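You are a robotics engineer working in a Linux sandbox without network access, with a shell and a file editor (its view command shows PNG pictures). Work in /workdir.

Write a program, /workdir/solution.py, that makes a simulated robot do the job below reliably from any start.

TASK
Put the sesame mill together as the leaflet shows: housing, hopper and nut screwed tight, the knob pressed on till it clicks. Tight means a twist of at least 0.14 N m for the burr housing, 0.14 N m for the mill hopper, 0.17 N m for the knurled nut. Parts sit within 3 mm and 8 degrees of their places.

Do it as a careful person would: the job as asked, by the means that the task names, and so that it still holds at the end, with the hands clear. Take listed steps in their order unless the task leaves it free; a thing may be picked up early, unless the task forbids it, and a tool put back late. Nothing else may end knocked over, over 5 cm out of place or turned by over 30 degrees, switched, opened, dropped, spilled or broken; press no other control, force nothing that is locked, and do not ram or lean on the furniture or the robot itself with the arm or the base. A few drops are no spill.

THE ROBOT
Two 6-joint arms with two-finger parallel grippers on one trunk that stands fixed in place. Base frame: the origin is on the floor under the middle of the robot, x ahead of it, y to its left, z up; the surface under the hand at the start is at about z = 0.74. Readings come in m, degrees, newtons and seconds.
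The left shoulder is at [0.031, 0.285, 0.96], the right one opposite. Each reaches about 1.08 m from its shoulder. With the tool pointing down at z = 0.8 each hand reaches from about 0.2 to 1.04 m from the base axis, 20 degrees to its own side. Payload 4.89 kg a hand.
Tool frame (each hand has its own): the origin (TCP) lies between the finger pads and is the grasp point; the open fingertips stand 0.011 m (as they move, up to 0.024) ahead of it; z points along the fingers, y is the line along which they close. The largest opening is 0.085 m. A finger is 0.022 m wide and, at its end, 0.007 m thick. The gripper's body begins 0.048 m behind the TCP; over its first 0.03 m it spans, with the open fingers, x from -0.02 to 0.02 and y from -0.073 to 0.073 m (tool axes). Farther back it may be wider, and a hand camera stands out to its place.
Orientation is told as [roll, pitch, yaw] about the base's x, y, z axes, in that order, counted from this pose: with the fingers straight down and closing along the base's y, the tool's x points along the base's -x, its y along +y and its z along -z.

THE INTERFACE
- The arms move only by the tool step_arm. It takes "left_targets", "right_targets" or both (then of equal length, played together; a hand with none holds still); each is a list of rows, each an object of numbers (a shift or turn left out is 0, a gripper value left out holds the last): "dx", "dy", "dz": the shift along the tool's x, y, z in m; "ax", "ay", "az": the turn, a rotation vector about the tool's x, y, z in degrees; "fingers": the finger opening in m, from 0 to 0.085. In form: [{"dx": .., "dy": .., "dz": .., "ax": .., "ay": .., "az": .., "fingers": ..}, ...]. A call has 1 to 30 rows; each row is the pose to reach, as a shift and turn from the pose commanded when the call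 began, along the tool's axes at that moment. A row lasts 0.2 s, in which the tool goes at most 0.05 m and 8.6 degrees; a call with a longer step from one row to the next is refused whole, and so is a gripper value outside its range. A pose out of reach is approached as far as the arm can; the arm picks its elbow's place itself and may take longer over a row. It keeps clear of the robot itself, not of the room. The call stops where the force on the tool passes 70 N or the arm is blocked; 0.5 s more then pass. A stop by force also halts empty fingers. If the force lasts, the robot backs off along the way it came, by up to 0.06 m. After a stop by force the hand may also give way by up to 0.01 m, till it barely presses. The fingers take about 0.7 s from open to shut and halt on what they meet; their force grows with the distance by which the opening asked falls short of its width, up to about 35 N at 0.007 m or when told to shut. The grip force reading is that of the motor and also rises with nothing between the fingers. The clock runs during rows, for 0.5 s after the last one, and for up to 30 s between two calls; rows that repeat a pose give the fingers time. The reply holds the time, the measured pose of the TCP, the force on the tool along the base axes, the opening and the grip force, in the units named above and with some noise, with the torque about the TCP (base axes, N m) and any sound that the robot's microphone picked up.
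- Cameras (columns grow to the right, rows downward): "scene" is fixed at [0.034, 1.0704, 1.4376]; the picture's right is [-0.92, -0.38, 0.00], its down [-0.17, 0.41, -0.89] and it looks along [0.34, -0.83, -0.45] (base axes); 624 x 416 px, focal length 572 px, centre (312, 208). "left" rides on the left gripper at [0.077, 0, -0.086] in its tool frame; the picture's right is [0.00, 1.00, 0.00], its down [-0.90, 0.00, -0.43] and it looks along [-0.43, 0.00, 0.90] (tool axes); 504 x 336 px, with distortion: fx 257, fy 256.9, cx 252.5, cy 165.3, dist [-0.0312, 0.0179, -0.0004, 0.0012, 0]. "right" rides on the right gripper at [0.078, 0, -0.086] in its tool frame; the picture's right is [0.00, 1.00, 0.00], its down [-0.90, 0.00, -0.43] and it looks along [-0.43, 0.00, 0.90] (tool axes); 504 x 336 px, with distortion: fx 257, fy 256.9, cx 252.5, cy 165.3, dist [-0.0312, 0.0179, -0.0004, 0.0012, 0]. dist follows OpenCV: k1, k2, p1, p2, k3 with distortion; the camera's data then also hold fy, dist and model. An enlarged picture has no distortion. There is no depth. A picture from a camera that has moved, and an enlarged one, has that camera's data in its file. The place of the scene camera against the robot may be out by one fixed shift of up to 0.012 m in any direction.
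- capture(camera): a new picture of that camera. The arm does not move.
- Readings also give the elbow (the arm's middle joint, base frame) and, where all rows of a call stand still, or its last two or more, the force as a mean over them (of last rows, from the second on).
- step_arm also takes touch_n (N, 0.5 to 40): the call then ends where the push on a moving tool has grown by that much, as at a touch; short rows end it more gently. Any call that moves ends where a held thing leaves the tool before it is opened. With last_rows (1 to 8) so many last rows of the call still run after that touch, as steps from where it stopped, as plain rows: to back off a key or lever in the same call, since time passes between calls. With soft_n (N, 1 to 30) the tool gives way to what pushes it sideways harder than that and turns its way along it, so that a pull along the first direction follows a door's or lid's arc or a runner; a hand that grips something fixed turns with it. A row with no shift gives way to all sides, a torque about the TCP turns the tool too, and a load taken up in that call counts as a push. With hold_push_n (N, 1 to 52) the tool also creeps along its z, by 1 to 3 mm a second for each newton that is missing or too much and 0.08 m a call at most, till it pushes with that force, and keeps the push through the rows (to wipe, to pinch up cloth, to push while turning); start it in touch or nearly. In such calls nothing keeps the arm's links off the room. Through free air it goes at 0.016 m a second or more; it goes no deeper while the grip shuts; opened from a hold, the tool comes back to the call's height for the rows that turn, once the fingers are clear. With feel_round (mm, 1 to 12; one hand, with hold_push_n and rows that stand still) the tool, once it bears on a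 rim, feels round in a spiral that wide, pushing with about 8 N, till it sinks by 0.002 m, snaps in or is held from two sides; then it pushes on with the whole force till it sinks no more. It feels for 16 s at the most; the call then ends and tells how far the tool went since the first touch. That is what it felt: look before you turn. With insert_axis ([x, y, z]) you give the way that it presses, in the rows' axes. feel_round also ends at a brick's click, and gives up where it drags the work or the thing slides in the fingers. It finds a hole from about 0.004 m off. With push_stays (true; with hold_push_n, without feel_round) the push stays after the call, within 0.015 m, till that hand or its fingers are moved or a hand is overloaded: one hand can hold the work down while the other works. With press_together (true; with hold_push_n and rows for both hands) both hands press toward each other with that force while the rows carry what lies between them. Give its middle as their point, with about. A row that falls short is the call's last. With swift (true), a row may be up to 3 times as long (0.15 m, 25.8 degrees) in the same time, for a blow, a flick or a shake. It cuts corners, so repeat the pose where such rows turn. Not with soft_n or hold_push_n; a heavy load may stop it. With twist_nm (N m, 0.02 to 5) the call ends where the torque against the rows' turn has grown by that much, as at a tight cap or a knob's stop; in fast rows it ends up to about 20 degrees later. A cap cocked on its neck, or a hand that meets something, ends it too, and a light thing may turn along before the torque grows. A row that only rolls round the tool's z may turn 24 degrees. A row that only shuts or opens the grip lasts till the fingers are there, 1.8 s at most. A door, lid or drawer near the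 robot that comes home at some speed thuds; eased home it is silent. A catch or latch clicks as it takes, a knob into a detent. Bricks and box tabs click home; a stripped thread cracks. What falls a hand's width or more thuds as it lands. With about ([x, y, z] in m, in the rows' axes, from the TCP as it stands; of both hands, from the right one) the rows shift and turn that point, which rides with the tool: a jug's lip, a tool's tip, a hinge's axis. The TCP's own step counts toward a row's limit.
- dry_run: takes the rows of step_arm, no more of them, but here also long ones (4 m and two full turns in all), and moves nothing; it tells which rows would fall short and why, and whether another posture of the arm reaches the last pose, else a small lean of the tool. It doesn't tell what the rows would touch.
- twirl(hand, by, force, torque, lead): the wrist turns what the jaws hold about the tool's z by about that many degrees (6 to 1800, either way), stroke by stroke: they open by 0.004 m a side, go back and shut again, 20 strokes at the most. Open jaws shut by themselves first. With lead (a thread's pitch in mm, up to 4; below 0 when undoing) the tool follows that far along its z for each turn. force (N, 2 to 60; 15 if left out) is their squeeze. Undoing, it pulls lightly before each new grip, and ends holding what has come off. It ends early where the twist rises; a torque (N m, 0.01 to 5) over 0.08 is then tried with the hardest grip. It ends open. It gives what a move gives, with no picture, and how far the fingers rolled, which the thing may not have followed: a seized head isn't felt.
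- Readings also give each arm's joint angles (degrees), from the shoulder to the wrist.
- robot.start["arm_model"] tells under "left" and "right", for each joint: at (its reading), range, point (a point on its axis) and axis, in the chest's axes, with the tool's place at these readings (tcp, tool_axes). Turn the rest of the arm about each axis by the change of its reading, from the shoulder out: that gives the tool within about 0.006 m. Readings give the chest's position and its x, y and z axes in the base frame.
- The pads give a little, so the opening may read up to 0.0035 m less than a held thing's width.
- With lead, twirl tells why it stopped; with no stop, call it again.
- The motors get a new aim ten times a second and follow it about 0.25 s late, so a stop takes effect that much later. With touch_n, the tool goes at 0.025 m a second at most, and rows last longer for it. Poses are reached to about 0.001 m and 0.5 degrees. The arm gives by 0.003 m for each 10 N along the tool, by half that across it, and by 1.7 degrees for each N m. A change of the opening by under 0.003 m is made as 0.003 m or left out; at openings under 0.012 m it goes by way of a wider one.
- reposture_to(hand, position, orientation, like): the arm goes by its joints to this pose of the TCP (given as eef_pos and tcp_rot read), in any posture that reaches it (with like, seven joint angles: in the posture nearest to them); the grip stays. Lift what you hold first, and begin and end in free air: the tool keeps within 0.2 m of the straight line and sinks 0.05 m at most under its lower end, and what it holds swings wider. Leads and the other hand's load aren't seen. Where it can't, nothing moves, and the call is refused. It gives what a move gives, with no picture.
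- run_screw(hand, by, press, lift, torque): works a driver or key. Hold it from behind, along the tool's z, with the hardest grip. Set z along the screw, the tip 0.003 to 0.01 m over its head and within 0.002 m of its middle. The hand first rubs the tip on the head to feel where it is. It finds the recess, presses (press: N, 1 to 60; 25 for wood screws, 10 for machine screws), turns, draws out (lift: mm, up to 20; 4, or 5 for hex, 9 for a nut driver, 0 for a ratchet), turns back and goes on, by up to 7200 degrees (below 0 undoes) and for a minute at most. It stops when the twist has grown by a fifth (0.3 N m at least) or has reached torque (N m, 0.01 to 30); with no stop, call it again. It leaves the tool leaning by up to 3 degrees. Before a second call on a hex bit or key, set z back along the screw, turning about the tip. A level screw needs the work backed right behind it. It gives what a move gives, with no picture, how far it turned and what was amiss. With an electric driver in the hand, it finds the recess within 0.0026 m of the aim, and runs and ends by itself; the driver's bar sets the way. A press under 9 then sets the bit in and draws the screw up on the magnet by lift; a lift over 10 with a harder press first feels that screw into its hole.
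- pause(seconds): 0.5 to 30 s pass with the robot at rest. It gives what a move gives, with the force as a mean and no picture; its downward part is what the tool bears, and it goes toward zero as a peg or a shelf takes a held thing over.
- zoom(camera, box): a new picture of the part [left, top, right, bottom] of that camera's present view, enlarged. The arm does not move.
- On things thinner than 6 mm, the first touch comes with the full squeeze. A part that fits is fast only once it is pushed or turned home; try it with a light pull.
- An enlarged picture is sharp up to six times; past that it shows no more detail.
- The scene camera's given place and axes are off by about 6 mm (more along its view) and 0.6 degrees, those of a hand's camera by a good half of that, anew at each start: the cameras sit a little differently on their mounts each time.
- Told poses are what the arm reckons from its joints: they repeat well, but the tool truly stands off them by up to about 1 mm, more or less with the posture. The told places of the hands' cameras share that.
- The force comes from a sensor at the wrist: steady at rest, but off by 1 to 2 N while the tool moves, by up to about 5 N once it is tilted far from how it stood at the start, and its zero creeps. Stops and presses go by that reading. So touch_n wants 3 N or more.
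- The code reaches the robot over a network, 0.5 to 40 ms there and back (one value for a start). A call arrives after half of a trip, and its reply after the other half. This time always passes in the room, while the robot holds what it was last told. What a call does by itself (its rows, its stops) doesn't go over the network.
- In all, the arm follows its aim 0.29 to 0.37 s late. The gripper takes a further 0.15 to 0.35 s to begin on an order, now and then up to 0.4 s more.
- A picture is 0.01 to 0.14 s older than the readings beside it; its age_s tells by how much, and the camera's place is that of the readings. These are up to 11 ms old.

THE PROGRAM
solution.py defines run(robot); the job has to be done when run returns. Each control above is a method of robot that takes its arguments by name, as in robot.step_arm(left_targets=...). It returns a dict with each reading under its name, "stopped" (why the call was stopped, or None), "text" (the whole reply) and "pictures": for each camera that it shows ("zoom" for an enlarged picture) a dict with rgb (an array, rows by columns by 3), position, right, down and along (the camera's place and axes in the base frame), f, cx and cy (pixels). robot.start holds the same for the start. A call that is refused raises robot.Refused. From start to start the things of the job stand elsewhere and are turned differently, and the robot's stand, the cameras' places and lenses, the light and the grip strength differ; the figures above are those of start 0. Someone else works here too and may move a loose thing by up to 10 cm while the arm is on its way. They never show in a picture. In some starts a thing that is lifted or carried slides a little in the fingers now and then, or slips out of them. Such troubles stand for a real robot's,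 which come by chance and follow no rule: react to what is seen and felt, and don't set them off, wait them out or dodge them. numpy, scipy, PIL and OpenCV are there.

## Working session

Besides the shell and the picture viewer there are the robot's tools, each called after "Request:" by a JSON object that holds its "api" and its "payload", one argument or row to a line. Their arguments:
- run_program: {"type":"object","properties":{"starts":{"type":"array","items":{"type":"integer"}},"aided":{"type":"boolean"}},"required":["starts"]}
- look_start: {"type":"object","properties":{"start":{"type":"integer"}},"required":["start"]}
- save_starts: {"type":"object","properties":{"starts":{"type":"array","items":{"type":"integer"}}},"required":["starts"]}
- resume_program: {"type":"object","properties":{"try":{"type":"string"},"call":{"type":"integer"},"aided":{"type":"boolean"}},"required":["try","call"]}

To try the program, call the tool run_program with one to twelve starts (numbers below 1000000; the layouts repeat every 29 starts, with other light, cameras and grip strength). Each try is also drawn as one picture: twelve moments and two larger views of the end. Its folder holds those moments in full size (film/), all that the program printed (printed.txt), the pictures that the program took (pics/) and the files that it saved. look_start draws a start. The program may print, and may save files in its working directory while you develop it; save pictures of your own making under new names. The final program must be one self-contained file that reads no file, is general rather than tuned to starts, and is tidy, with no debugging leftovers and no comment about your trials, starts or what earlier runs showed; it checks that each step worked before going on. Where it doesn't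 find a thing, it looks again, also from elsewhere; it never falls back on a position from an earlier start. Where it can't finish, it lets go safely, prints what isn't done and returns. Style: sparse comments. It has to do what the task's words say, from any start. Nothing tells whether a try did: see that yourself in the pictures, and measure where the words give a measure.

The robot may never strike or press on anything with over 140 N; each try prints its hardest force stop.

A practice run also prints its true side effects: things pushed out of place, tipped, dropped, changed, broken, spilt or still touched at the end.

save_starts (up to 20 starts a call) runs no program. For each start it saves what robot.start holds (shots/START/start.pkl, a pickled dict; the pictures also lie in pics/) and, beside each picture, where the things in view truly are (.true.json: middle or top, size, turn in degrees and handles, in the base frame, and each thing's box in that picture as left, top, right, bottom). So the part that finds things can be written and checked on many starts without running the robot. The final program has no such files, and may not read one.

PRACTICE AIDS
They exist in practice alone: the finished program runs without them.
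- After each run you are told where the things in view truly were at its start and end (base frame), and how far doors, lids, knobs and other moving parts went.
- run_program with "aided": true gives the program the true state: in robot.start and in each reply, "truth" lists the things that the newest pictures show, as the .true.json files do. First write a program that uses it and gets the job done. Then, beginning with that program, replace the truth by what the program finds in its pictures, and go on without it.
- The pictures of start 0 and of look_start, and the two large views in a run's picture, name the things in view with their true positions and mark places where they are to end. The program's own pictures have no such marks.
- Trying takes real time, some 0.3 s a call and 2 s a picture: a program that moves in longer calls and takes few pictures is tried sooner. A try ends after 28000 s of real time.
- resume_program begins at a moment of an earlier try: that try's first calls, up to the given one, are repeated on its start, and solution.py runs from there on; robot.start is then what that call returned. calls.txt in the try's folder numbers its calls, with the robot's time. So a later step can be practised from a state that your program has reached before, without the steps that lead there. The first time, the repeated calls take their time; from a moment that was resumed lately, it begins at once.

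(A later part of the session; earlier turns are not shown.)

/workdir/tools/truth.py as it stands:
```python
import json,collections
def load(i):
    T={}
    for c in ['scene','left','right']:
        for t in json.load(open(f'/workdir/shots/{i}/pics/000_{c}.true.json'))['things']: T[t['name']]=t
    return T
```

```bash
cd /workdir; ls; wc -l src/*.py
```

```text
exp
geo18.pkl
pics
runs
shots
solution.py
src
start0
tools
   88 src/dev.py
   28 src/devmove.py
  102 src/hand.py
  307 src/job.py
  118 src/kin.py
  205 src/scene.py
  132 src/shapes.py
  156 src/vision.py
 1136 total
```

```bash
cd /workdir; cat src/kin.py src/shapes.py
```

```text
import numpy as np
import cv2
from scipy.optimize import least_squares
from scipy.spatial.transform import Rotation

MM = 0.001
UP = np.array([0.0, 0.0, 1.0])
DOWN = np.diag([-1.0, 1.0, -1.0])


def unit(v):
    return v / np.maximum(np.linalg.norm(v, axis=-1, keepdims=True), 1e-12)


def spin(axis, degrees):
    return Rotation.from_rotvec(np.asarray(axis, float) * degrees, degrees=True).as_matrix()


def pose(position=(0, 0, 0), axes=np.eye(3)):
    T = np.eye(4)
    T[:3, :3], T[:3, 3] = axes, position
    return T


def inv(T):
    return pose(-T[:3, :3].T @ T[:3, 3], T[:3, :3].T)


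def apply(T, points):
    return points @ T[:3, :3].T + T[:3, 3]


def shifted(T, by):
    return pose(T[:3, 3] + by, T[:3, :3])


def wrap(degrees, period=360.0):
    return (degrees + period / 2) % period - period / 2


def angle(a, b):
    return np.degrees(np.arccos(np.clip(unit(a) @ unit(b), -1, 1)))


def turn_of(R):
    return Rotation.from_matrix(R).as_rotvec(degrees=True)


def between(A, B, share):
    return pose(A[:3, 3] + share * (B[:3, 3] - A[:3, 3]), A[:3, :3] @ spin(turn_of(A[:3, :3].T @ B[:3, :3]), share))


class Linkage:
    """Closed-form kinematics of one arm, elbow up, worked out for the left and mirrored for the right."""

    def __init__(self, model, chest):
        p = np.array(model['point']) + chest
        self.mirror = np.diag([1.0, np.sign(p[0, 1] - chest[1]), 1.0, 1.0])
        self.base = self.mirror[:3, :3] @ p[0]
        self.limits = np.array(model['range'])[[0, 1, 3, 4, 5, 6]]
        self.upper, self.fore, self.side, self.neck, self.tool = 0.425, 0.392, 0.134, 0.1, 0.242

    def solve(self, T):
        """Joint angles and the places of elbow and wrist joints; None if out of reach."""
        T = self.mirror @ T @ self.mirror
        d = T[:3, 2]
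        third = T[:3, 3] - self.tool * d
        v = third - self.base
        span = np.hypot(v[0], v[1])
        if span < self.side + 0.02:
            return None
        q1 = -np.arctan2(v[1], v[0]) - np.arcsin(self.side / span)
        ahead, across = np.array([np.cos(q1), -np.sin(q1), 0]), np.array([np.sin(q1), np.cos(q1), 0])
        w = unit(np.cross(d, across))
        second = third - self.neck * w
        first = second + self.side * across
        r, z = (first - self.base) @ ahead, first[2] - self.base[2]
        bend = (r * r + z * z - self.upper ** 2 - self.fore ** 2) / (2 * self.upper * self.fore)
        if abs(bend) > 1:
            return None
        q3 = np.arccos(bend)
        q2 = np.arctan2(r, z) - np.arctan2(self.fore * np.sin(q3), self.upper + self.fore * bend)
        q4 = q2 + q3 + np.arctan2(w[2], w @ ahead)
        q5 = np.arccos(-d @ across)
        q6 = np.arctan2(np.cross(w, T[:3, 0]) @ d, -w @ T[:3, 0])
        elbow = self.base + self.upper * (np.sin(q2) * ahead + np.cos(q2) * UP)
        return np.degrees([q1, q2, q3, q4, q5, q6]), np.array([elbow, first, second, third]) @ self.mirror[:3, :3]

    def slack(self, T):
        """Degrees to the nearest joint limit or singular posture."""
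        found = self.solve(T)
        if found is None:
            return -90.0
        q = found[0]
        return min((q - self.limits[:, 0]).min(), (self.limits[:, 1] - q).min(), q[2] - 12, q[4] - 14, 166 - q[4])

    def raised(self, T, height):
        """The pose lifted to that height, or as near to it as the arm reaches."""
        lifted = (shifted(T, UP * lift) for lift in np.arange(height - T[2, 3], 1e-4, -0.01))
        return next((P for P in lifted if self.slack(P) > 4), T)

    def polar(self, T):
        q = self.solve(T)[0]
        p = (self.mirror @ T)[:3, 3] - self.base
        return np.array([q[0], (spin(UP, q[0]) @ p)[0], p[2], q[3] - q[1] - q[2], q[4], q[5]])

    def from_polar(self, u):
        R = spin([0, 1, 0], -u[3]) @ spin([1, 0, 0], u[4] - 90) @ spin(UP, u[5]) @ DOWN
        swing = spin(UP, -u[0])
        p = self.base + swing @ [u[1], self.tool * R[1, 2] - self.side, u[2]]
        return self.mirror @ pose(p, swing @ R) @ self.mirror

    def arc(self, A, B):
        """A way from A to B that swings round the shoulder and unwinds the wrist."""
        a, b = self.polar(A), self.polar(B)
        size = abs(b - a)
        n = int(max(np.linalg.norm(B[:3, 3] - A[:3, 3]) / 0.03, (size[0] + size[3:].sum()) / 10, 0)) + 1
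        return [self.from_polar(a + (b - a) * k / n) for k in range(1, n)] + [B]


def outline(corners, closed=True, gap=1.0):
    """Points and tangents along a polyline."""
    corners = np.array(corners, float)
    ends = np.roll(corners, -1, 0)
    pieces = []
    for a, b in list(zip(corners, ends))[:None if closed else -1]:
        n = int(np.linalg.norm(b - a) / gap + 0.5) or 1
        pieces.append(np.c_[a + np.outer((np.arange(n) + 0.5) / n, b - a), np.tile(unit(b - a), (n, 1))])
    return np.vstack(pieces)


def loop(r, z, x=0.0, wave=0.0, lobes=0):
    a = np.linspace(0, 2 * np.pi, int(np.clip(4 * r + 12, 6 * lobes, 72)), endpoint=False)
    r = r + wave * np.cos(lobes * a)
    points = np.c_[x + r * np.cos(a), r * np.sin(a), z + 0 * a]
    return np.c_[points, unit(np.roll(points, -1, 0) - np.roll(points, 1, 0))]


def hexagon(flats, z):
    a = np.radians(np.arange(30, 390, 60))
    return outline(np.c_[np.c_[np.cos(a), np.sin(a)] * flats / np.sqrt(3), z + 0 * a], gap=0.7)


def both_ends(edges):
    return np.vstack([edges, edges * [-1, -1, 1, -1, -1, 1]])


class Shape:
    """A turned part in mm: its half section (r, z) counter-clockwise, the circles that show, and its key edges."""

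    def __init__(self, section, rims, keys=(), period=0, opaque=None, rounded=np.inf):
        self.section = np.array(section) * MM
        self.radius, self.height = self.section.max(0)
        self.middle = UP * self.height / 2
        self.reach = np.hypot(self.radius, self.height / 2)
        self.period = period
        scale = [MM] * 3 + [1] * 3
        self.rims = np.vstack([loop(r, z) for r, z in rims]) * scale
        self.keys = np.vstack([np.empty((0, 6)), *keys]) * scale
        filled = np.zeros((600, 300), np.uint8)
        for polygon in opaque or [section]:
            cv2.fillPoly(filled, [np.int32(np.round(np.array(polygon) * 5)) + [0, 10]], 1)
        self.filled = cv2.erode(filled, np.ones((5, 5), np.uint8)) > 0
        flanks = outline(self.section, gap=1.5 * MM)
        self.flanks = flanks[flanks[:, 3] > 0.2]
        self.bends = np.vstack([np.empty((0, 10))] + [
            np.c_[loop(*here) * scale, np.tile(np.r_[np.subtract(here, before), np.subtract(after, here)], (len(loop(*here)), 1))]
            for before, here, after in zip(section, section[1:], section[2:]) if here[1] >= rounded and after[1] > here[1]])

    def hides(self, points, eye):
        rays = unit(eye - points)
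        nearest = ((self.middle - points) * rays).sum(1, keepdims=True)
        start = np.maximum(nearest - self.reach, 0)
        t = start + np.maximum(nearest + self.reach - start, 0) * np.linspace(0, 1, 40)
        x, y, z = (points[:, None, k] + t * rays[:, None, k] for k in range(3))
        rows = np.clip(z * 5000 + 10.5, 0, 599).astype(int)
        return self.filled[rows, np.minimum(np.hypot(x, y) * 5000 + 0.5, 299).astype(int)].any(1)

    def edges(self, eye, keyed):
        """Points and tangents of the edges seen from eye, all in the part's frame."""
        r, z, dr, dz = self.flanks.T
        c = (r + dr / dz * (eye[2] - z)) / max(np.hypot(*eye[:2]), 1e-6)
        r, z, dr, dz, c = np.tile(np.array([r, z, dr, dz, c])[:, abs(c) < 0.97], 2)
        a = np.arctan2(eye[1], eye[0]) + np.arccos(c) * np.repeat([1, -1], len(c) // 2)
        sides = np.c_[r * np.cos(a), r * np.sin(a), z, dr * np.cos(a), dr * np.sin(a), dz]
        ray = eye - self.bends[:, :3]
        out = (ray[:, :2] * unit(self.bends[:, :2])).sum(1, keepdims=True)
        grazed = (out * self.bends[:, 7::2] - ray[:, 2:] * self.bends[:, 6::2]).prod(1) < 0
        found = np.vstack([self.rims, sides, self.bends[grazed, :6]] + [self.keys] * keyed)
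        return found[~self.hides(found[:, :3], eye)]


PIN = 68 * MM
SHAPES = {
    'cup': Shape(
        [(0, 0), (43, 2), (43, 8), (30.5, 14), (29, 38), (25.3, 38), (25.3, 45.2), (24.4, 46), (21, 46), (21, 8), (0, 8)],
        [(43, 2), (43, 8), (30.5, 14), (29, 38), (25.3, 45.2), (24.4, 46), (20.98, 46)]),
    'housing': Shape(
        [(25.7, 0), (29.2, 0), (28.8, 22), (25.3, 22), (25.3, 29.2), (24.4, 30), (21, 30), (21, 14.2), (16.5, 14.2),
         (16.5, 8), (25.7, 8)],
        [(29.2, 0), (29, 8), (28.8, 22), (25.3, 29.2), (24.4, 30), (21, 30), (16.5, 14.2), (16.5, 8), (7, 12.2), (4.2, 12.2)],
        [both_ends(outline([(20.5, s * 4.5, z), (24.2, s * 4.5, z)], False, 0.5)) for s in (-1, 1) for z in (22, 30)]
        + [both_ends(outline([(x, s * 4.5, 22), (x, s * 4.5, 29)], False)) for s in (-1, 1) for x in (20.5, 24.9)], 180),
    'shaft': Shape(
        [(0, 0), (2, 0), (3, 1), (3, 11), (7, 11), (7, 13.7), (3.8, 13.7), (3.8, 93.5), (2.9, 96.5), (2.9, 106), (2, 107.5),
         (0, 107.5)],
        [(2, 0), (7, 11), (7, 13.7), (2, 107.5), (2.9, 106)], [hexagon(7, 93.5)], 60),
    'tip': Shape(
        [(0, 88), (3.5, 88), (3.5, 93.5), (2.9, 96.5), (2.9, 106), (2, 107.5), (0, 107.5)], [(2, 107.5), (2.9, 106)], [hexagon(7, 93.5)], 60),
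    'cone': Shape(
        [(4, 0), (11.7, 0), (11.7, 4), (8.9, 12), (8.9, 26), (4, 26)],
        [(11.6, 0), (8.9, 26), (4.05, 26)], [hexagon(7.7, 26), loop(8.9, 26, wave=-0.4, lobes=6)], 60),
    'ring': Shape(
        [(13.5, 0), (20.4, 0), (20.4, 24), (17, 24)], [(20.4, 0), (20.3, 24), (16.95, 24), (13.5, 0)],
        [both_ends(outline([(20.3, -3, z), (24.3, -3, z), (24.3, 3, z), (20.3, 3, z)], False, 0.6)) for z in (9, 15)], 180),
    'sleeve': Shape(
        [(4.4, 0), (7.5, 0), (7.5, 45), (4.4, 45)], [(7.4, 0), (7.3, 45), (4.9, 45), (4.9, 0)]),
    'hopper': Shape(
        [(25.7, 0), (29.2, 0), (29, 49.4), (28.2, 50), (25.7, 50)],
        [(29.2, 0), (29.2, 7), (29, 49.5), (25.7, 50), (25.7, 19.2), (25.7, 16.4), (18, 19.2), (18, 16.4)],
        opaque=[[(25.7, 0), (29.2, 0), (29.2, 7), (25.7, 7)], [(18, 16.4), (25.7, 16.4), (25.7, 19.2), (18, 19.2)]]),
    'lid': Shape(
        [(8, 0), (24, 0), (25.2, 1.2), (25.2, 7), (29, 7), (29, 15.4), (27.5, 17), (8, 17)],
        [(24, 0), (29, 7), (29, 15.4), (27.5, 17), (8, 17), (8, 0)]),
    'crank': Shape(
        [(4, 0), (9.5, 0), (9.5, 12.3), (4, 12.3)], [(9.5, 0), (9.5, 12.3), (4.05, 12.3)],
        [hexagon(7.7, 12.3), loop(2.6, 17.5, 68),
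         outline([(11, -5.75, 3.5), (73.3, -5.75, 3.5), (73.3, 5.75, 3.5), (11, 5.75, 3.5)], False, 1.5)], 360),
    'nut': Shape(
        [(3, 0), (9, 0), (9, 2), (12, 2), (12, 13), (11, 14.8), (0, 16), (0, 13), (3, 13)],
        [(12, 2), (11.9, 13), (11, 14.8), (9, 0), (3.5, 0)]),
    'knob': Shape(
        [(3.2, 0), (7.8, 0), (11.1, 12), (11.8, 16), (12, 24), (9, 28.3), (5, 29.5), (0, 30), (0, 15), (3.2, 15)],
        [(7.8, 0), (4, 0)], rounded=5),
}


def tip(opening):
    """How far the fingertips stand ahead of the TCP."""
    return np.interp(opening, [0, 0.012, 0.024, 0.04, 0.058, 0.07, 0.085], [24, 24.2, 23.7, 22.3, 19.3, 15.9, 10.7]) * MM


def finger_boxes(opening):
    """Low and high corners of pads and knuckles in the tool's frame."""
    y, z = opening / 2, tip(opening)
    boxes = np.array([[(-0.011, y, z - 0.038), (0.011, y + 0.007, z)],
                      [(-0.008, y, z - 0.038), (0.008, y + 0.014, z - 0.009)],
                      [(-0.019, y + 0.001, -0.06), (0.019, y + 0.018, z - 0.038)],
                      [(-0.014, y, -0.08), (0.014, 0.058 + 0.35 * y, z - 0.046)]])
    return np.vstack([boxes, np.sort(boxes * [1, -1, 1], 1)])
```

```bash
cd /workdir; cat src/vision.py src/hand.py
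```

```text
class Shot:
    """A picture with the pose of its camera, and of the tool whose fingers may be in the way."""

    def __init__(self, picture, camera, tool, opening):
        self.f, self.centre = picture['f'], np.array([picture['cx'], picture['cy']])
        self.rgb = picture['rgb']
        if np.any(picture.get('dist', 0)):
            matrix = np.array([[self.f, 0, picture['cx']], [0, picture['fy'], picture['cy']], [0, 0, 1]])
            self.rgb = cv2.undistort(self.rgb, matrix, np.array(picture['dist'], float))
        self.camera, self.tool, self.opening = camera, tool, opening
        self.size = np.array(self.rgb.shape[1::-1])
        self.cache = {}

    @property
    def eye(self):
        return self.camera[:3, 3]

    def project(self, points):
        q = (points - self.eye) @ self.camera[:3, :3]
        return self.centre + self.f * q[..., :2] / np.maximum(q[..., 2:], 0.01)

    def on_level(self, pixels, z):
        rays = np.insert((pixels - self.centre) / self.f, 2, 1, -1) @ self.camera[:3, :3].T
        return self.eye + rays * (z - self.eye[2]) / np.minimum(rays[..., 2:], -1e-3)

    def scale(self, point):
        return self.f / np.linalg.norm(point - self.eye)

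    def behind_fingers(self, points):
        eye = apply(inv(self.tool), self.eye)
        rays = apply(inv(self.tool), points) - eye + 1e-9
        t = (finger_boxes(self.opening)[:, :, None] - eye) / rays
        enter = t.min(1).max(-1)
        return ((enter < t.max(1).min(-1)) & (enter < 0.995)).any(0)

    def shows(self, points):
        pixels = self.project(points)
        return ((pixels > 3) & (pixels < self.size - 4)).all(-1) & ~self.behind_fingers(points)

    def smooth(self, blur):
        if blur not in self.cache:
            self.cache[blur] = cv2.GaussianBlur(self.rgb.astype(np.float32), (0, 0), blur)
        return self.cache[blur]

    def grain(self, blur):
        """Edge direction as a doubled angle; its length nears 1 on clear edges."""
        if ('grain', blur) not in self.cache:
            gx, gy = (cv2.Sobel(self.smooth(blur), -1, *order, scale=0.125) for order in ((1, 0), (0, 1)))
            xx, yy, xy = (gx * gx).sum(2), (gy * gy).sum(2), (gx * gy).sum(2)
            self.cache['grain', blur] = np.dstack([xx - yy, 2 * xy]) / (xx + yy + (5 / blur) ** 2)[..., None]
        return self.cache['grain', blur]

    def edges(self, shape, T, keyed=False, others=()):
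        """The visible edge points of a part at pose T, their pixels and their normals in the picture."""
        local = shape.edges(apply(inv(T), self.eye), keyed)
        points, tangents = apply(T, local[:, :3]), local[:, 3:] @ T[:3, :3].T
        seen = self.shows(points)
        for other, at in others:
            seen &= ~other.hides(apply(inv(at), points), apply(inv(at), self.eye))
        return self.traced(points[seen], tangents[seen])

    def traced(self, points, tangents):
        pixels = self.project(points)
        return points, pixels, unit(self.project(points + tangents * 1e-4) - pixels)[:, ::-1] * [1, -1]

    def agreement(self, pixels, normals, blur):
        """Per point, how well the picture shows an edge with this normal, from -1 to 1."""
        doubled = np.stack([normals[..., 0] ** 2 - normals[..., 1] ** 2, 2 * normals[..., 0] * normals[..., 1]], -1)
        return (sample(self.grain(blur), pixels) * doubled).sum(-1)

    def edge_offsets(self, pixels, normals, spread):
        """Distance along each normal to the likeliest edge, and how clear that edge is."""
        pitch = max(0.6, spread / 4)
        steps = np.arange(-11, 12) * pitch
        colours = sample(self.smooth(1 if spread < 5 else 2), pixels[:, None] + steps[:, None] * normals[:, None])
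        slope = np.linalg.norm(colours[:, 2:] - colours[:, :-2], axis=2)
        before, here, after = slope[:, :-2], slope[:, 1:-1], slope[:, 2:]
        merit = np.sqrt(here) * np.exp(-0.5 * (steps[2:-2] / spread) ** 2) * ((here >= before) & (here > after))
        best = np.arange(len(pixels)), merit.argmax(1)
        a, b, c = before[best], here[best], after[best]
        offsets = steps[2:-2][best[1]] + pitch * np.clip(0.5 * (a - c) / np.minimum(a - 2 * b + c, -1e-6), -0.5, 0.5)
        return offsets, (merit[best] > 0) * b * b / (b * b + 60 * pitch ** 2)


def sample(image, pixels):
    if pixels.size == 0:
        return np.zeros(pixels.shape[:-1] + image.shape[2:])
    grid = np.float32(pixels.reshape(len(pixels), -1, 2))
    return cv2.remap(image, grid, None, cv2.INTER_LINEAR).reshape(pixels.shape[:-1] + image.shape[2:])


def match(shape, T, shots, keyed=False, others=(), blur=1):
    values = np.concatenate([s.agreement(*s.edges(shape, T, keyed, others)[1:], blur) for s in shots])
    return values.sum() / (len(values) + 10)


def fit(shape, start, shots, slack, keyed=False, others=(), spreads=(2, 1.2, 0.7, 0.4, 0.3, 0.25), frame=np.eye(3), pivot=None):
    """Pull a part's pose onto the edges in the pictures; slack is the expected error along and about frame, in mm and degrees."""
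    weight = np.diag(1 / (np.array(slack) * np.repeat([MM, np.pi / 180], 3)) ** 2)
    pivot = shape.middle if pivot is None else pivot
    T, moved = start, np.zeros(6)
    for spread in spreads:
        centre = apply(T, pivot)
        rows, gaps, trust = [], [], []
        for shot in shots:
            points, pixels, normals = shot.edges(shape, T, keyed, others)
            scale = shot.scale(centre)
            offsets, clear = shot.edge_offsets(pixels, normals, max(spread * MM * scale, 1.2))
            push = np.stack([((shot.project(points + 1e-4 * axis) - pixels) * normals).sum(1) for axis in frame.T], 1) * 1e4
            rows.append(np.c_[push, np.cross((points - centre) @ frame, push)] / scale)
            gaps.append(offsets / scale)
            trust.append(clear)
        rows, gaps, trust = np.vstack(rows), np.concatenate(gaps), np.concatenate(trust)
        step, noise = np.zeros(6), spread * MM
        for _ in range(4):
            w = trust / (1 + ((gaps - rows @ step) / (0.6 * noise)) ** 2) / noise ** 2
            step = np.linalg.solve(rows.T * w @ rows + weight, rows.T * w @ gaps - weight @ moved)
        moved += step
        R = spin(frame @ step[3:], 180 / np.pi) @ T[:3, :3]
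        T = pose(centre + frame @ step[:3] - R @ pivot, R)
    return T


def slide(shape, T, shot, radius, grain=0.8 * MM, keyed=False, others=()):
    """Try a pose at all level shifts within radius; returns the best match and the pose there."""
    centre = apply(T, shape.middle)
    scale = shot.scale(centre)
    _, pixels, normals = shot.edges(shape, T, keyed, others)
    if len(pixels) < 12:
        return 0.0, T
    every = len(pixels) // 110 + 1
    stride = max(grain * scale, 1.0)
    steps = np.arange(-int(radius * scale / stride), int(radius * scale / stride) + 1) * stride
    shifts = np.stack(np.meshgrid(steps, steps), -1).reshape(-1, 2)
    values = shot.agreement(pixels[::every] + shifts[:, None], normals[::every], max(round(stride * 0.6), 1))
    values = values.sum(1) / (values.shape[1] + 10)
    best = values.argmax()
    return values[best], shifted(T, shot.on_level(shot.project(centre) + shifts[best], centre[2]) - centre)


def find_key(shape, T, shots, others=()):
    """Turn a part about its axis to where its slots, lugs, hexagon or arm show best."""
    turns = np.arange(-shape.period / 2, shape.period / 2, 1.5)
    values = np.zeros(len(turns))
    for k, turn in enumerate(turns):
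        at = T @ pose(axes=spin(UP, turn))
        points, tangents = apply(at, shape.keys[:, :3]), shape.keys[:, 3:] @ at[:3, :3].T
        for shot in shots:
            seen = shot.shows(points)
            for other, place in [(shape, at), *others]:
                seen &= ~other.hides(apply(inv(place), points), apply(inv(place), shot.eye))
            values[k] += shot.agreement(*shot.traced(points[seen], tangents[seen])[1:], 1).sum()
    values = sum(np.roll(values, k) * w for k, w in zip(range(-2, 3), (1, 2, 3, 2, 1)))
    return T @ pose(axes=spin(UP, turns[values.argmax()]))


class Failure(Exception):
    """A step that did not work."""


class Hand:
    """One arm with its gripper and camera."""

    def __init__(self, robot, name):
        self.robot, self.name = robot, name
        self.side = 1 if name == 'left' else -1
        self.links = Linkage(robot.start['arm_model'][name], np.array(robot.start['chest position']))
        self.read(robot.start)
        self.aim = self.now
        picture = robot.start['pictures'][name]
        self.mount = inv(self.now) @ pose(picture['position'], camera_axes(picture))
        self.lens = picture['f'], np.array([picture['cx'], picture['cy']]), np.array(picture['rgb'].shape[1::-1])
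        self.misfit = np.zeros(6)

    def read(self, reply):
        position, turns, self.force, self.torque, opening = (
            np.array(reply[f'{self.name}_{key}'], float) for key in ('eef_pos', 'tcp_rot', 'wrist_force', 'torque', 'gripper_width'))
        self.now = pose(position, Rotation.from_euler('xyz', turns, degrees=True).as_matrix() @ DOWN)
        self.opening = float(opening)
        self.reply = reply

    def call(self, control, **arguments):
        self.read(getattr(self.robot, control)(**arguments))
        return self.reply['stopped']

    def follow(self, path, fingers=None, pace=1.0, rest=0, **options):
        """Moves through the poses; returns why it was stopped, or None."""
        steps, A = [], self.aim
        for B in path:
            turn = turn_of(A[:3, :3].T @ B[:3, :3])
            most = 22 if np.hypot(*turn[:2]) < 1e-3 and np.allclose(A[:3, 3], B[:3, 3], atol=1e-6) else 8.4
            n = int(max(np.linalg.norm(B[:3, 3] - A[:3, 3]) / 0.045, np.linalg.norm(turn) / most) / pace) + 1
            steps += [between(A, B, (k + 1) / n) for k in range(n)]
            A = B
        steps += [A] * rest
        for first in range(0, len(steps), 30):
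            rows = []
            for B in steps[first:first + 30]:
                step = inv(self.aim) @ B
                rows.append(dict(zip(('dx', 'dy', 'dz', 'ax', 'ay', 'az'), np.r_[step[:3, 3], turn_of(step[:3, :3])].tolist())))
                if fingers is not None:
                    rows[-1]['fingers'] = float(np.clip(fingers, 0, 0.085))
            stopped = self.call('step_arm', **{f'{self.name}_targets': rows}, **options)
            astray = stopped or 'hold_push_n' in options or np.linalg.norm(self.now[:3, 3] - B[:3, 3]) > 0.004
            self.aim = self.now if astray else B
            if stopped:
                return stopped
        return None

    def swing(self, B, **options):
        return self.follow(self.links.arc(self.aim, B), **options)

    def grip(self, opening):
        return self.follow([self.aim], opening)

    def settle(self, B):
        """Takes out the small error that a move leaves."""
        for _ in range(3):
            error = inv(self.now) @ B
            if np.linalg.norm(error[:3, 3]) < 0.25 * MM and np.linalg.norm(turn_of(error[:3, :3])) < 0.25:
                break
            self.aim = self.now
            self.follow([B], rest=1)
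        self.aim = B

    def camera(self, tool):
        return tool @ self.mount @ pose(self.misfit[:3], spin(self.misfit[3:], 180 / np.pi))

    def viewpoint(self, point, axes, distance, above=18):
        """The tool pose with these axes from which the point shows that many degrees above the picture's middle."""
        camera = self.camera(pose(axes=axes))
        ray = camera[:3, :3] @ [0, -np.sin(np.radians(above)), np.cos(np.radians(above))]
        return pose(point - distance * ray - camera[:3, 3], axes)

    def shoot(self, point=None, radius=None):
        """A whole picture, or an enlarged one of a ball round the point."""
        if point is None:
            picture = self.robot.capture(camera=self.name)['pictures'][self.name]
        else:
            f, centre, size = self.lens
            q = apply(inv(self.camera(self.now)), point)
            half = np.clip(f * radius * np.linalg.norm(q) / q[2] ** 2, size[1] / 12, size[1] / 2.2) * size / size[1]
            middle = np.clip(centre + f * q[:2] / max(q[2], 0.01), half, size - half)
            box = np.round(np.r_[middle - half, middle + half]).astype(int).tolist()
            picture = self.robot.zoom(camera=self.name, box=box)['pictures']['zoom']
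        tool = pose(self.now[:3, 3], camera_axes(picture) @ self.mount[:3, :3].T)
        return Shot(picture, self.camera(tool), tool, self.opening)


def camera_axes(picture):
    return Rotation.from_matrix(np.column_stack([picture['right'], picture['down'], picture['along']])).as_matrix()


def facing(yaw=0.0, pitch=0.0):
    """Tool axes: pointing down, pitched toward the camera's side by so many degrees, then turned about the vertical."""
    return spin(UP, yaw) @ spin([0, 1, 0], -pitch) @ DOWN
```

```bash
cd /workdir; cat src/scene.py src/dev.py tools/build.py
```

```text
BOARD = 0.14, 0.13, 0.009
LYING = {'knob': (83, 0.0107), 'sleeve': (90, 0.0075)}


class Solid:
    """A box, or with two half sizes a cylinder, round the origin of T."""

    def __init__(self, T, *half):
        self.back, self.half = inv(T), np.array(half)

    def distance(self, points):
        q = apply(self.back, points)
        if len(self.half) == 2:
            q = np.c_[np.hypot(q[:, 0], q[:, 1]), q[:, 2]]
        q = abs(q) - self.half


def solids_of(name, T):
    shape = SHAPES[name]
    if name == 'cup':
        return [Solid(T @ pose((0, 0, 0.006)), 0.043, 0.006), Solid(T @ pose(shape.middle), 0.03, 0.023)]
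    if name == 'shaft':
        return [Solid(T @ pose(shape.middle), 0.004, shape.height / 2), Solid(T @ pose((0, 0, 0.012)), 0.007, 0.002)]
    found = [Solid(T @ pose(shape.middle), shape.radius, shape.height / 2)]
    if name == 'ring':
        found.append(Solid(T @ pose(shape.middle), 0.0243, 0.003, 0.003))
    if name == 'crank':
        found += [Solid(T @ pose((0.04, 0, 0.002)), 0.034, 0.006, 0.002), Solid(T @ pose((PIN, 0, 0.01)), 0.003, 0.008)]
    return found


def hull(opening):
    """Balls (x, y, z, r) that fill out the gripper and its camera, in the tool's frame."""
    balls = []
    for low, high in [*finger_boxes(opening), [(-0.02, -0.04, -0.08), (0.02, 0.04, -0.048)]]:
        ticks = [np.linspace(a, b, int((b - a) / 0.009) + 2) for a, b in zip(low, high)]
        balls.append(np.stack(np.meshgrid(*ticks, [0]), -1).reshape(-1, 4))
    body = [(0, 0, z, 0.04) for z in np.arange(-0.11, -0.24, -0.025)]
    return np.vstack(balls + body + [(0.08, 0, -0.096, 0.024), (0.055, 0, -0.115, 0.018)])


def balls_of(name):
    """Balls round a part, in its own frame."""
    shape = SHAPES[name]
    points = np.vstack([shape.rims[::4, :3], shape.keys[::4, :3], np.outer(np.linspace(0, 2, 12), shape.middle)])
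    return np.c_[points, np.full(len(points), 0.002)]


def posture(tilt, heading):
    """Axes of a part whose top leans by tilt toward the heading."""
    return spin(UP, heading) @ spin([0, 1, 0], tilt)


def yaw_of(T):
    return np.degrees(np.arctan2(T[1, 0], T[0, 0]))


def tilt_of(T):
    return angle(T[:3, 2], UP)


class Scene:
    """Where things are, and how to move among them."""

    def __init__(self, hands):
        self.hands = hands
        self.table = 0.74
        self.parts = {}
        self.boards = []
        self.fixtures = []
        self.loads = {}

    def floors(self):
        return [Solid(pose((0, 0, self.table - 1)), 3, 3, 1)] + [Solid(pose((x, y, self.table), spin(UP, yaw)), *BOARD) for x, y, yaw in self.boards]

    def things(self, without=()):
        return self.fixtures + [solid for name, T in self.parts.items() if name not in without for solid in solids_of(name, T)]

    def solids(self):
        return self.floors() + self.things()

    def body(self, hand, opening=None, loaded=True):
        balls = hull(hand.opening if opening is None else opening)
        if loaded and hand in self.loads:
            name, held = self.loads[hand]
            load = balls_of(name)
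            balls = np.vstack([balls, np.c_[apply(held, load[:, :3]), load[:, 3]]])
        return balls

    def room(self, hand, poses, balls, solids):
        """The least gap between the arm and the solids over these poses; below 0 where one is out of reach."""
        if min(hand.links.slack(T) for T in poses) < 2:
            return -1.0
        points, radii = [], []
        for T in poses:
            elbow, *wrist = hand.links.solve(T)[1]
            points += [apply(T, balls[:, :3]), wrist, np.linspace(elbow, wrist[0], 6)]
            radii += [balls[:, 3], [0.06] * 3, [0.05] * 6]
        points, radii = np.vstack(points), np.concatenate(radii)
        return min((solid.distance(points) - radii).min() for solid in solids)

    def route(self, hand, A, B, opening=None):
        """The lowest clear way from A to B: up, across and down."""
        balls, solids = self.body(hand, opening), self.solids()
        for height in np.arange(min(A[2, 3], B[2, 3]), self.table + 0.5, 0.015):
            a, b = hand.links.raised(A, height), hand.links.raised(B, height)
            if self.room(hand, [a, b], balls, solids) > 0.014:
                way = [hand.links.raised(T, height) for T in hand.links.arc(a, b)]
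                if self.room(hand, way, balls, solids) > 0.014:
                    return [a] * 3 * (a is not A) + way + [b, B] * (b is not B)
        raise Failure(f'the {hand.name} arm finds no clear way')

    def travel(self, hand, B, opening=None):
        stopped = hand.follow(self.route(hand, hand.aim, B, opening), opening, rest=2)
        if stopped:
            raise Failure(f'the {hand.name} arm was stopped: {stopped}')

    def clear(self, hand, T, gap=0.015):
        return self.room(hand, [T], self.body(hand), self.solids()) > gap

    def calibrate(self, hand):
        """Learns how the camera sits on its mount from views of the cup's mouth; this also gives the table's height."""
        cup = SHAPES['cup']
        mouth = loop(20.98, 46) * ([MM] * 3 + [1] * 3)
        seen = []
        for yaw, pitch, distance, above in ((0, 0, 0.3, 22), (0, 0, 0.2, 22), (0, 28, 0.2, 0), (-90, 0, 0.2, 0),
                                            (-90, 0, 0.2, 22), (90, 0, 0.2, 0), (90, 0, 0.2, 22)):
            top = apply(self.parts['cup'], UP * cup.height)
            view = hand.viewpoint(top, facing(yaw, pitch), distance, above)
            if not self.clear(hand, view):
                continue
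            self.travel(hand, view)
            shot = hand.shoot(top, 0.036)
            T = fit(cup, slide(cup, self.parts['cup'], shot, 0.012)[1], [shot], [3, 3, 5, 0.5, 0.5, 1])
            points = apply(T, mouth[:, :3])
            _, pixels, normals = shot.traced(points[shot.shows(points)], mouth[shot.shows(points), 3:])
            offsets, clear = shot.edge_offsets(pixels, normals, 2.5)
            seen.append((shot, (pixels + normals * offsets[:, None])[clear > 0.3]))

        def gaps(x):
            hand.misfit = x[:6] * MM
            found = [x[:6] * 0.02]
            for shot, pixels in seen:
                shot.camera = hand.camera(shot.tool)
                found.append(np.linalg.norm(shot.on_level(pixels, x[8] * MM)[:, :2] / MM - x[6:8], axis=1) - 20.98)
            return np.concatenate(found)

        best = least_squares(gaps, np.r_[hand.misfit, top] / MM, loss='soft_l1', f_scale=0.15)
        error = np.percentile(abs(gaps(best.x)), 90)
        print('calibrate', hand.name, len(seen), best.x.round(2), round(error, 3))  # DEV
        self.parts['cup'] = pose(best.x[6:] * MM - UP * cup.height)
        self.table = self.parts['cup'][2, 3]
        return error

    def view_from_above(self, hand, point, distance, above=18):
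        views = (hand.viewpoint(point, facing(yaw * hand.side, pitch), distance + more, above)
                 for more in (0, 0.04, 0.1) for pitch in (0, 15, -15) for yaw in (0, 45, -45, 90, -90, 135, -135))
        for view in views:
            if self.clear(hand, view):
                return view
        raise Failure(f'the {hand.name} arm cannot look there')

    def guesses(self, name, middle):
        """Poses in which a loose part may rest with its middle over that point."""
        shape = SHAPES[name]
        rests = [(0, 0, level + shape.height / 2) for level in (0, BOARD[2])]
        if name in LYING:
            tilt, height = LYING[name]
            rests += [(tilt, heading, level + height) for heading in range(0, 360, 10) for level in (0, BOARD[2])]
            rests += [(56, heading, 0.016) for heading in range(0, 360, 15)]
        elif name in ('housing', 'ring', 'hopper', 'lid'):
            rests += [(tilt, heading, shape.height / 2 + 0.007) for tilt in (11, 22) for heading in range(0, 360, 30)]
        elif name == 'crank':
            rests = [(0, 0, 0.019 + shape.height / 2)]
        return [pose((*middle[:2], self.table + height), posture(tilt, heading)) @ pose(-shape.middle) for tilt, heading, height in rests]

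    def locate(self, hand, name):
        """Measures a part from two sides of the place where it was last seen; False if it is not there."""
        shape, before = SHAPES[name], self.parts[name]
        middle = apply(before, shape.middle)
        top = middle + UP * shape.height / 2 * abs(before[2, 2])
        view = self.view_from_above(hand, top, 0.165)
        self.travel(hand, view)
        radius = (0.012 if name == 'shaft' else shape.reach) + 0.012
        shots = [hand.shoot(top if name == 'shaft' else middle, radius)]
        others = [(SHAPES[other], T) for other, T in self.parts.items() if other != name and np.linalg.norm(T[:3, 3] - middle) < 0.09]
        tried = sorted((slide(shape, T, shots[0], 0.01, others=others) for T in self.guesses(name, middle)), key=lambda t: -t[0])
        poses = [fit(shape, T, shots, [3, 3, 4, 6, 6, 6], others=others) for _, T in tried[:8]]
        self.travel(hand, self.view_from_above(hand, middle, 0.19 + (shape.height / 2 if name == 'shaft' else 0), -3))
        shots.append(hand.shoot(middle, shape.reach + 0.008))
        poses = [fit(shape, T, shots, [3, 3, 5, 6, 6, 6], others=others) for T in poses]
        T = max(poses, key=lambda T: match(shape, T, shots, others=others))
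        quality = match(shape, T, shots, others=others)
        free = T  # DEV
        if tilt_of(T) < 5:
            T = fit(shape, pose(apply(T, shape.middle) - shape.middle), shots, [2, 2, 2, 0.01, 0.01, 1], others=others)
        if shape.period:
            T = find_key(shape, T, shots, others)
            T = fit(shape, T, shots, [1, 1, 1, 0.01, 0.01, 3], True, others, (0.7, 0.4, 0.3), T[:3, :3])
        note('locate', name, shots, T, 'match %.2f free %s' % (quality, ptxt(free)))  # DEV
        self.parts[name] = T
        return quality > 0.3


# ---- dev wrapper
import pickle, base64, zlib, traceback, io
from PIL import Image, ImageDraw
np.set_printoptions(suppress=True, linewidth=200)
LOG = []
COUNT = [0]
NAMES = dict(cup='mill cup', shaft='mill shaft', cone='cone burr', ring='ring burr', sleeve='spacer sleeve', lid='hopper lid', crank='mill crank',
             housing='burr housing', hopper='mill hopper', nut='knurled nut', knob='crank knob')


def ptxt(T):
    return '(%.1f %.1f %.1f t%.1f>%.0f y%.1f)' % (*(T[:3, 3] * 1000), angle(T[:3, 2], UP), np.degrees(np.arctan2(T[1, 2], T[0, 2])), yaw_of(T))


def note(tag, name, shots, T, text=''):
    print('[%d]' % COUNT[0], tag, name, '' if T is None else ptxt(T), text)
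    LOG.append((COUNT[0], tag, name, [{k: v for k, v in s.__dict__.items() if k != 'cache'} for s in shots], T, text))


class Proxy:
    def __init__(self, robot):
        self.__dict__['r'] = robot

    def __getattr__(self, k):
        v = getattr(self.r, k)
        if k in ('start', 'Refused'):
            return v

        def f(**a):
            COUNT[0] += 1
            o = v(**a)
            if o['stopped'] and VERBOSE:
                print('[%d] STOP' % COUNT[0], o['stopped'][:200])
            for line in o['text'].split('\n'):
                if 'heard' in line.lower():
                    print('[%d] SOUND' % COUNT[0], line[:200])
            return o
        return f


VERBOSE = True


def snapshot(job, tag):
    state = dict(count=COUNT[0], job={k: v for k, v in job.__dict__.items() if k not in ('hands', 'robot', 'loads', 'fixtures', 'left', 'right')},
                 loads={h.name: v for h, v in job.loads.items()}, fixtures=[(s.back, s.half) for s in job.fixtures],
                 hands=[{k: v for k, v in h.__dict__.items() if k not in ('robot', 'links', 'reply')} for h in job.hands])
    pickle.dump(state, open('state_%s.pkl' % tag, 'wb'))
    print('[%d] snapshot %s' % (COUNT[0], tag))


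def restore(job):
    state = pickle.loads(zlib.decompress(base64.b64decode(STATE)))
    COUNT[0] = state['count']
    job.__dict__.update(state['job'])
    for h, d in zip(job.hands, state['hands']):
        h.__dict__.update(d)
    job.loads = {h: state['loads'][h.name] for h in job.hands if h.name in state['loads']}
    job.fixtures = [Solid(inv(b), *half) for b, half in state['fixtures']]


def true_survey(job):
    have = {t['name']: t for t in job.robot.start['truth']}
    best = min(TRUTH, key=lambda L: sum(np.abs(np.array(L[n]['centre']) - have[n]['centre']).sum() for n in have if n in L))
    for k, n in NAMES.items():
        if n not in best:
            continue
        t = best[n]
        R = spin(UP, t['yaw']) if t['tilt'] < 45 else posture(t['tilt'], t['yaw'])
        job.parts[k] = pose(t['centre'], R) @ pose(-SHAPES[k].middle - ([0.032, 0, 0.003] if k == 'crank' else np.zeros(3)))
    for n in ('burr board', 'crank board'):
        job.boards.append((*best[n]['centre'][:2], best[n]['yaw'] + 90))
    t = best['mill leaflet']
    job.fixtures.append(Solid(pose(t['centre'], spin(UP, t['yaw'] + 90) @ spin([0, 1, 0], 36)) @ pose((0.1, 0, 0)), 0.1, 0.21, 0.165))
    job.fixtures.append(Solid(pose((t['centre'][0] + 1.19, 0, 1)), 1, 3, 3))


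def run(robot):
    if STATE:
        robot.start.update(pickle.loads(zlib.decompress(base64.b64decode(MODEL))))
    try:
        main(Proxy(robot))
    except Exception:
        print(traceback.format_exc())
    finally:
        pickle.dump(LOG, open('log.pkl', 'wb'))
import sys, pickle, zlib, base64, re, argparse
a=argparse.ArgumentParser(); a.add_argument('--exp'); a.add_argument('--state'); a.add_argument('--final',action='store_true'); a.add_argument('--out',default='/workdir/solution.py')
a=a.parse_args()
import os
parts=[p for p in ['kin','shapes','vision','hand','survey','scene','job'] if os.path.exists(f'/workdir/src/{p}.py')]
s=''.join(open(f'/workdir/src/{p}.py').read() for p in parts)
enc=lambda o: repr(base64.b64encode(zlib.compress(pickle.dumps(o))).decode())
if a.final:
    s=''.join(l for l in s.splitlines(True) if not l.rstrip().endswith('# DEV'))
else:
    s=s.replace('def run(robot):','def main(robot):')
    s+=open('/workdir/src/dev.py').read()
    exec(open('/workdir/tools/truth.py').read())
    st=pickle.load(open('/workdir/shots/0/start.pkl','rb'))
    pics={h:dict(st['pictures'][h],rgb=st['pictures'][h]['rgb']*0) for h in('left','right')}
    s+='\nMODEL = '+enc({'arm_model':st['arm_model'],'pictures':pics,'chest position':st['chest position']})+'\n'
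    if a.exp:
        s+='TRUTH = pickle.loads(zlib.decompress(base64.b64decode(%s)))\n'%enc([load(i) for i in range(29)])
    s+='STATE = '+(enc(pickle.load(open(a.state,'rb'))) if a.state else 'None')+'\n'
    if a.exp: s+='\n\n'+open(a.exp).read()
open(a.out,'w').write(s)
compile(s,'solution.py','exec')
```

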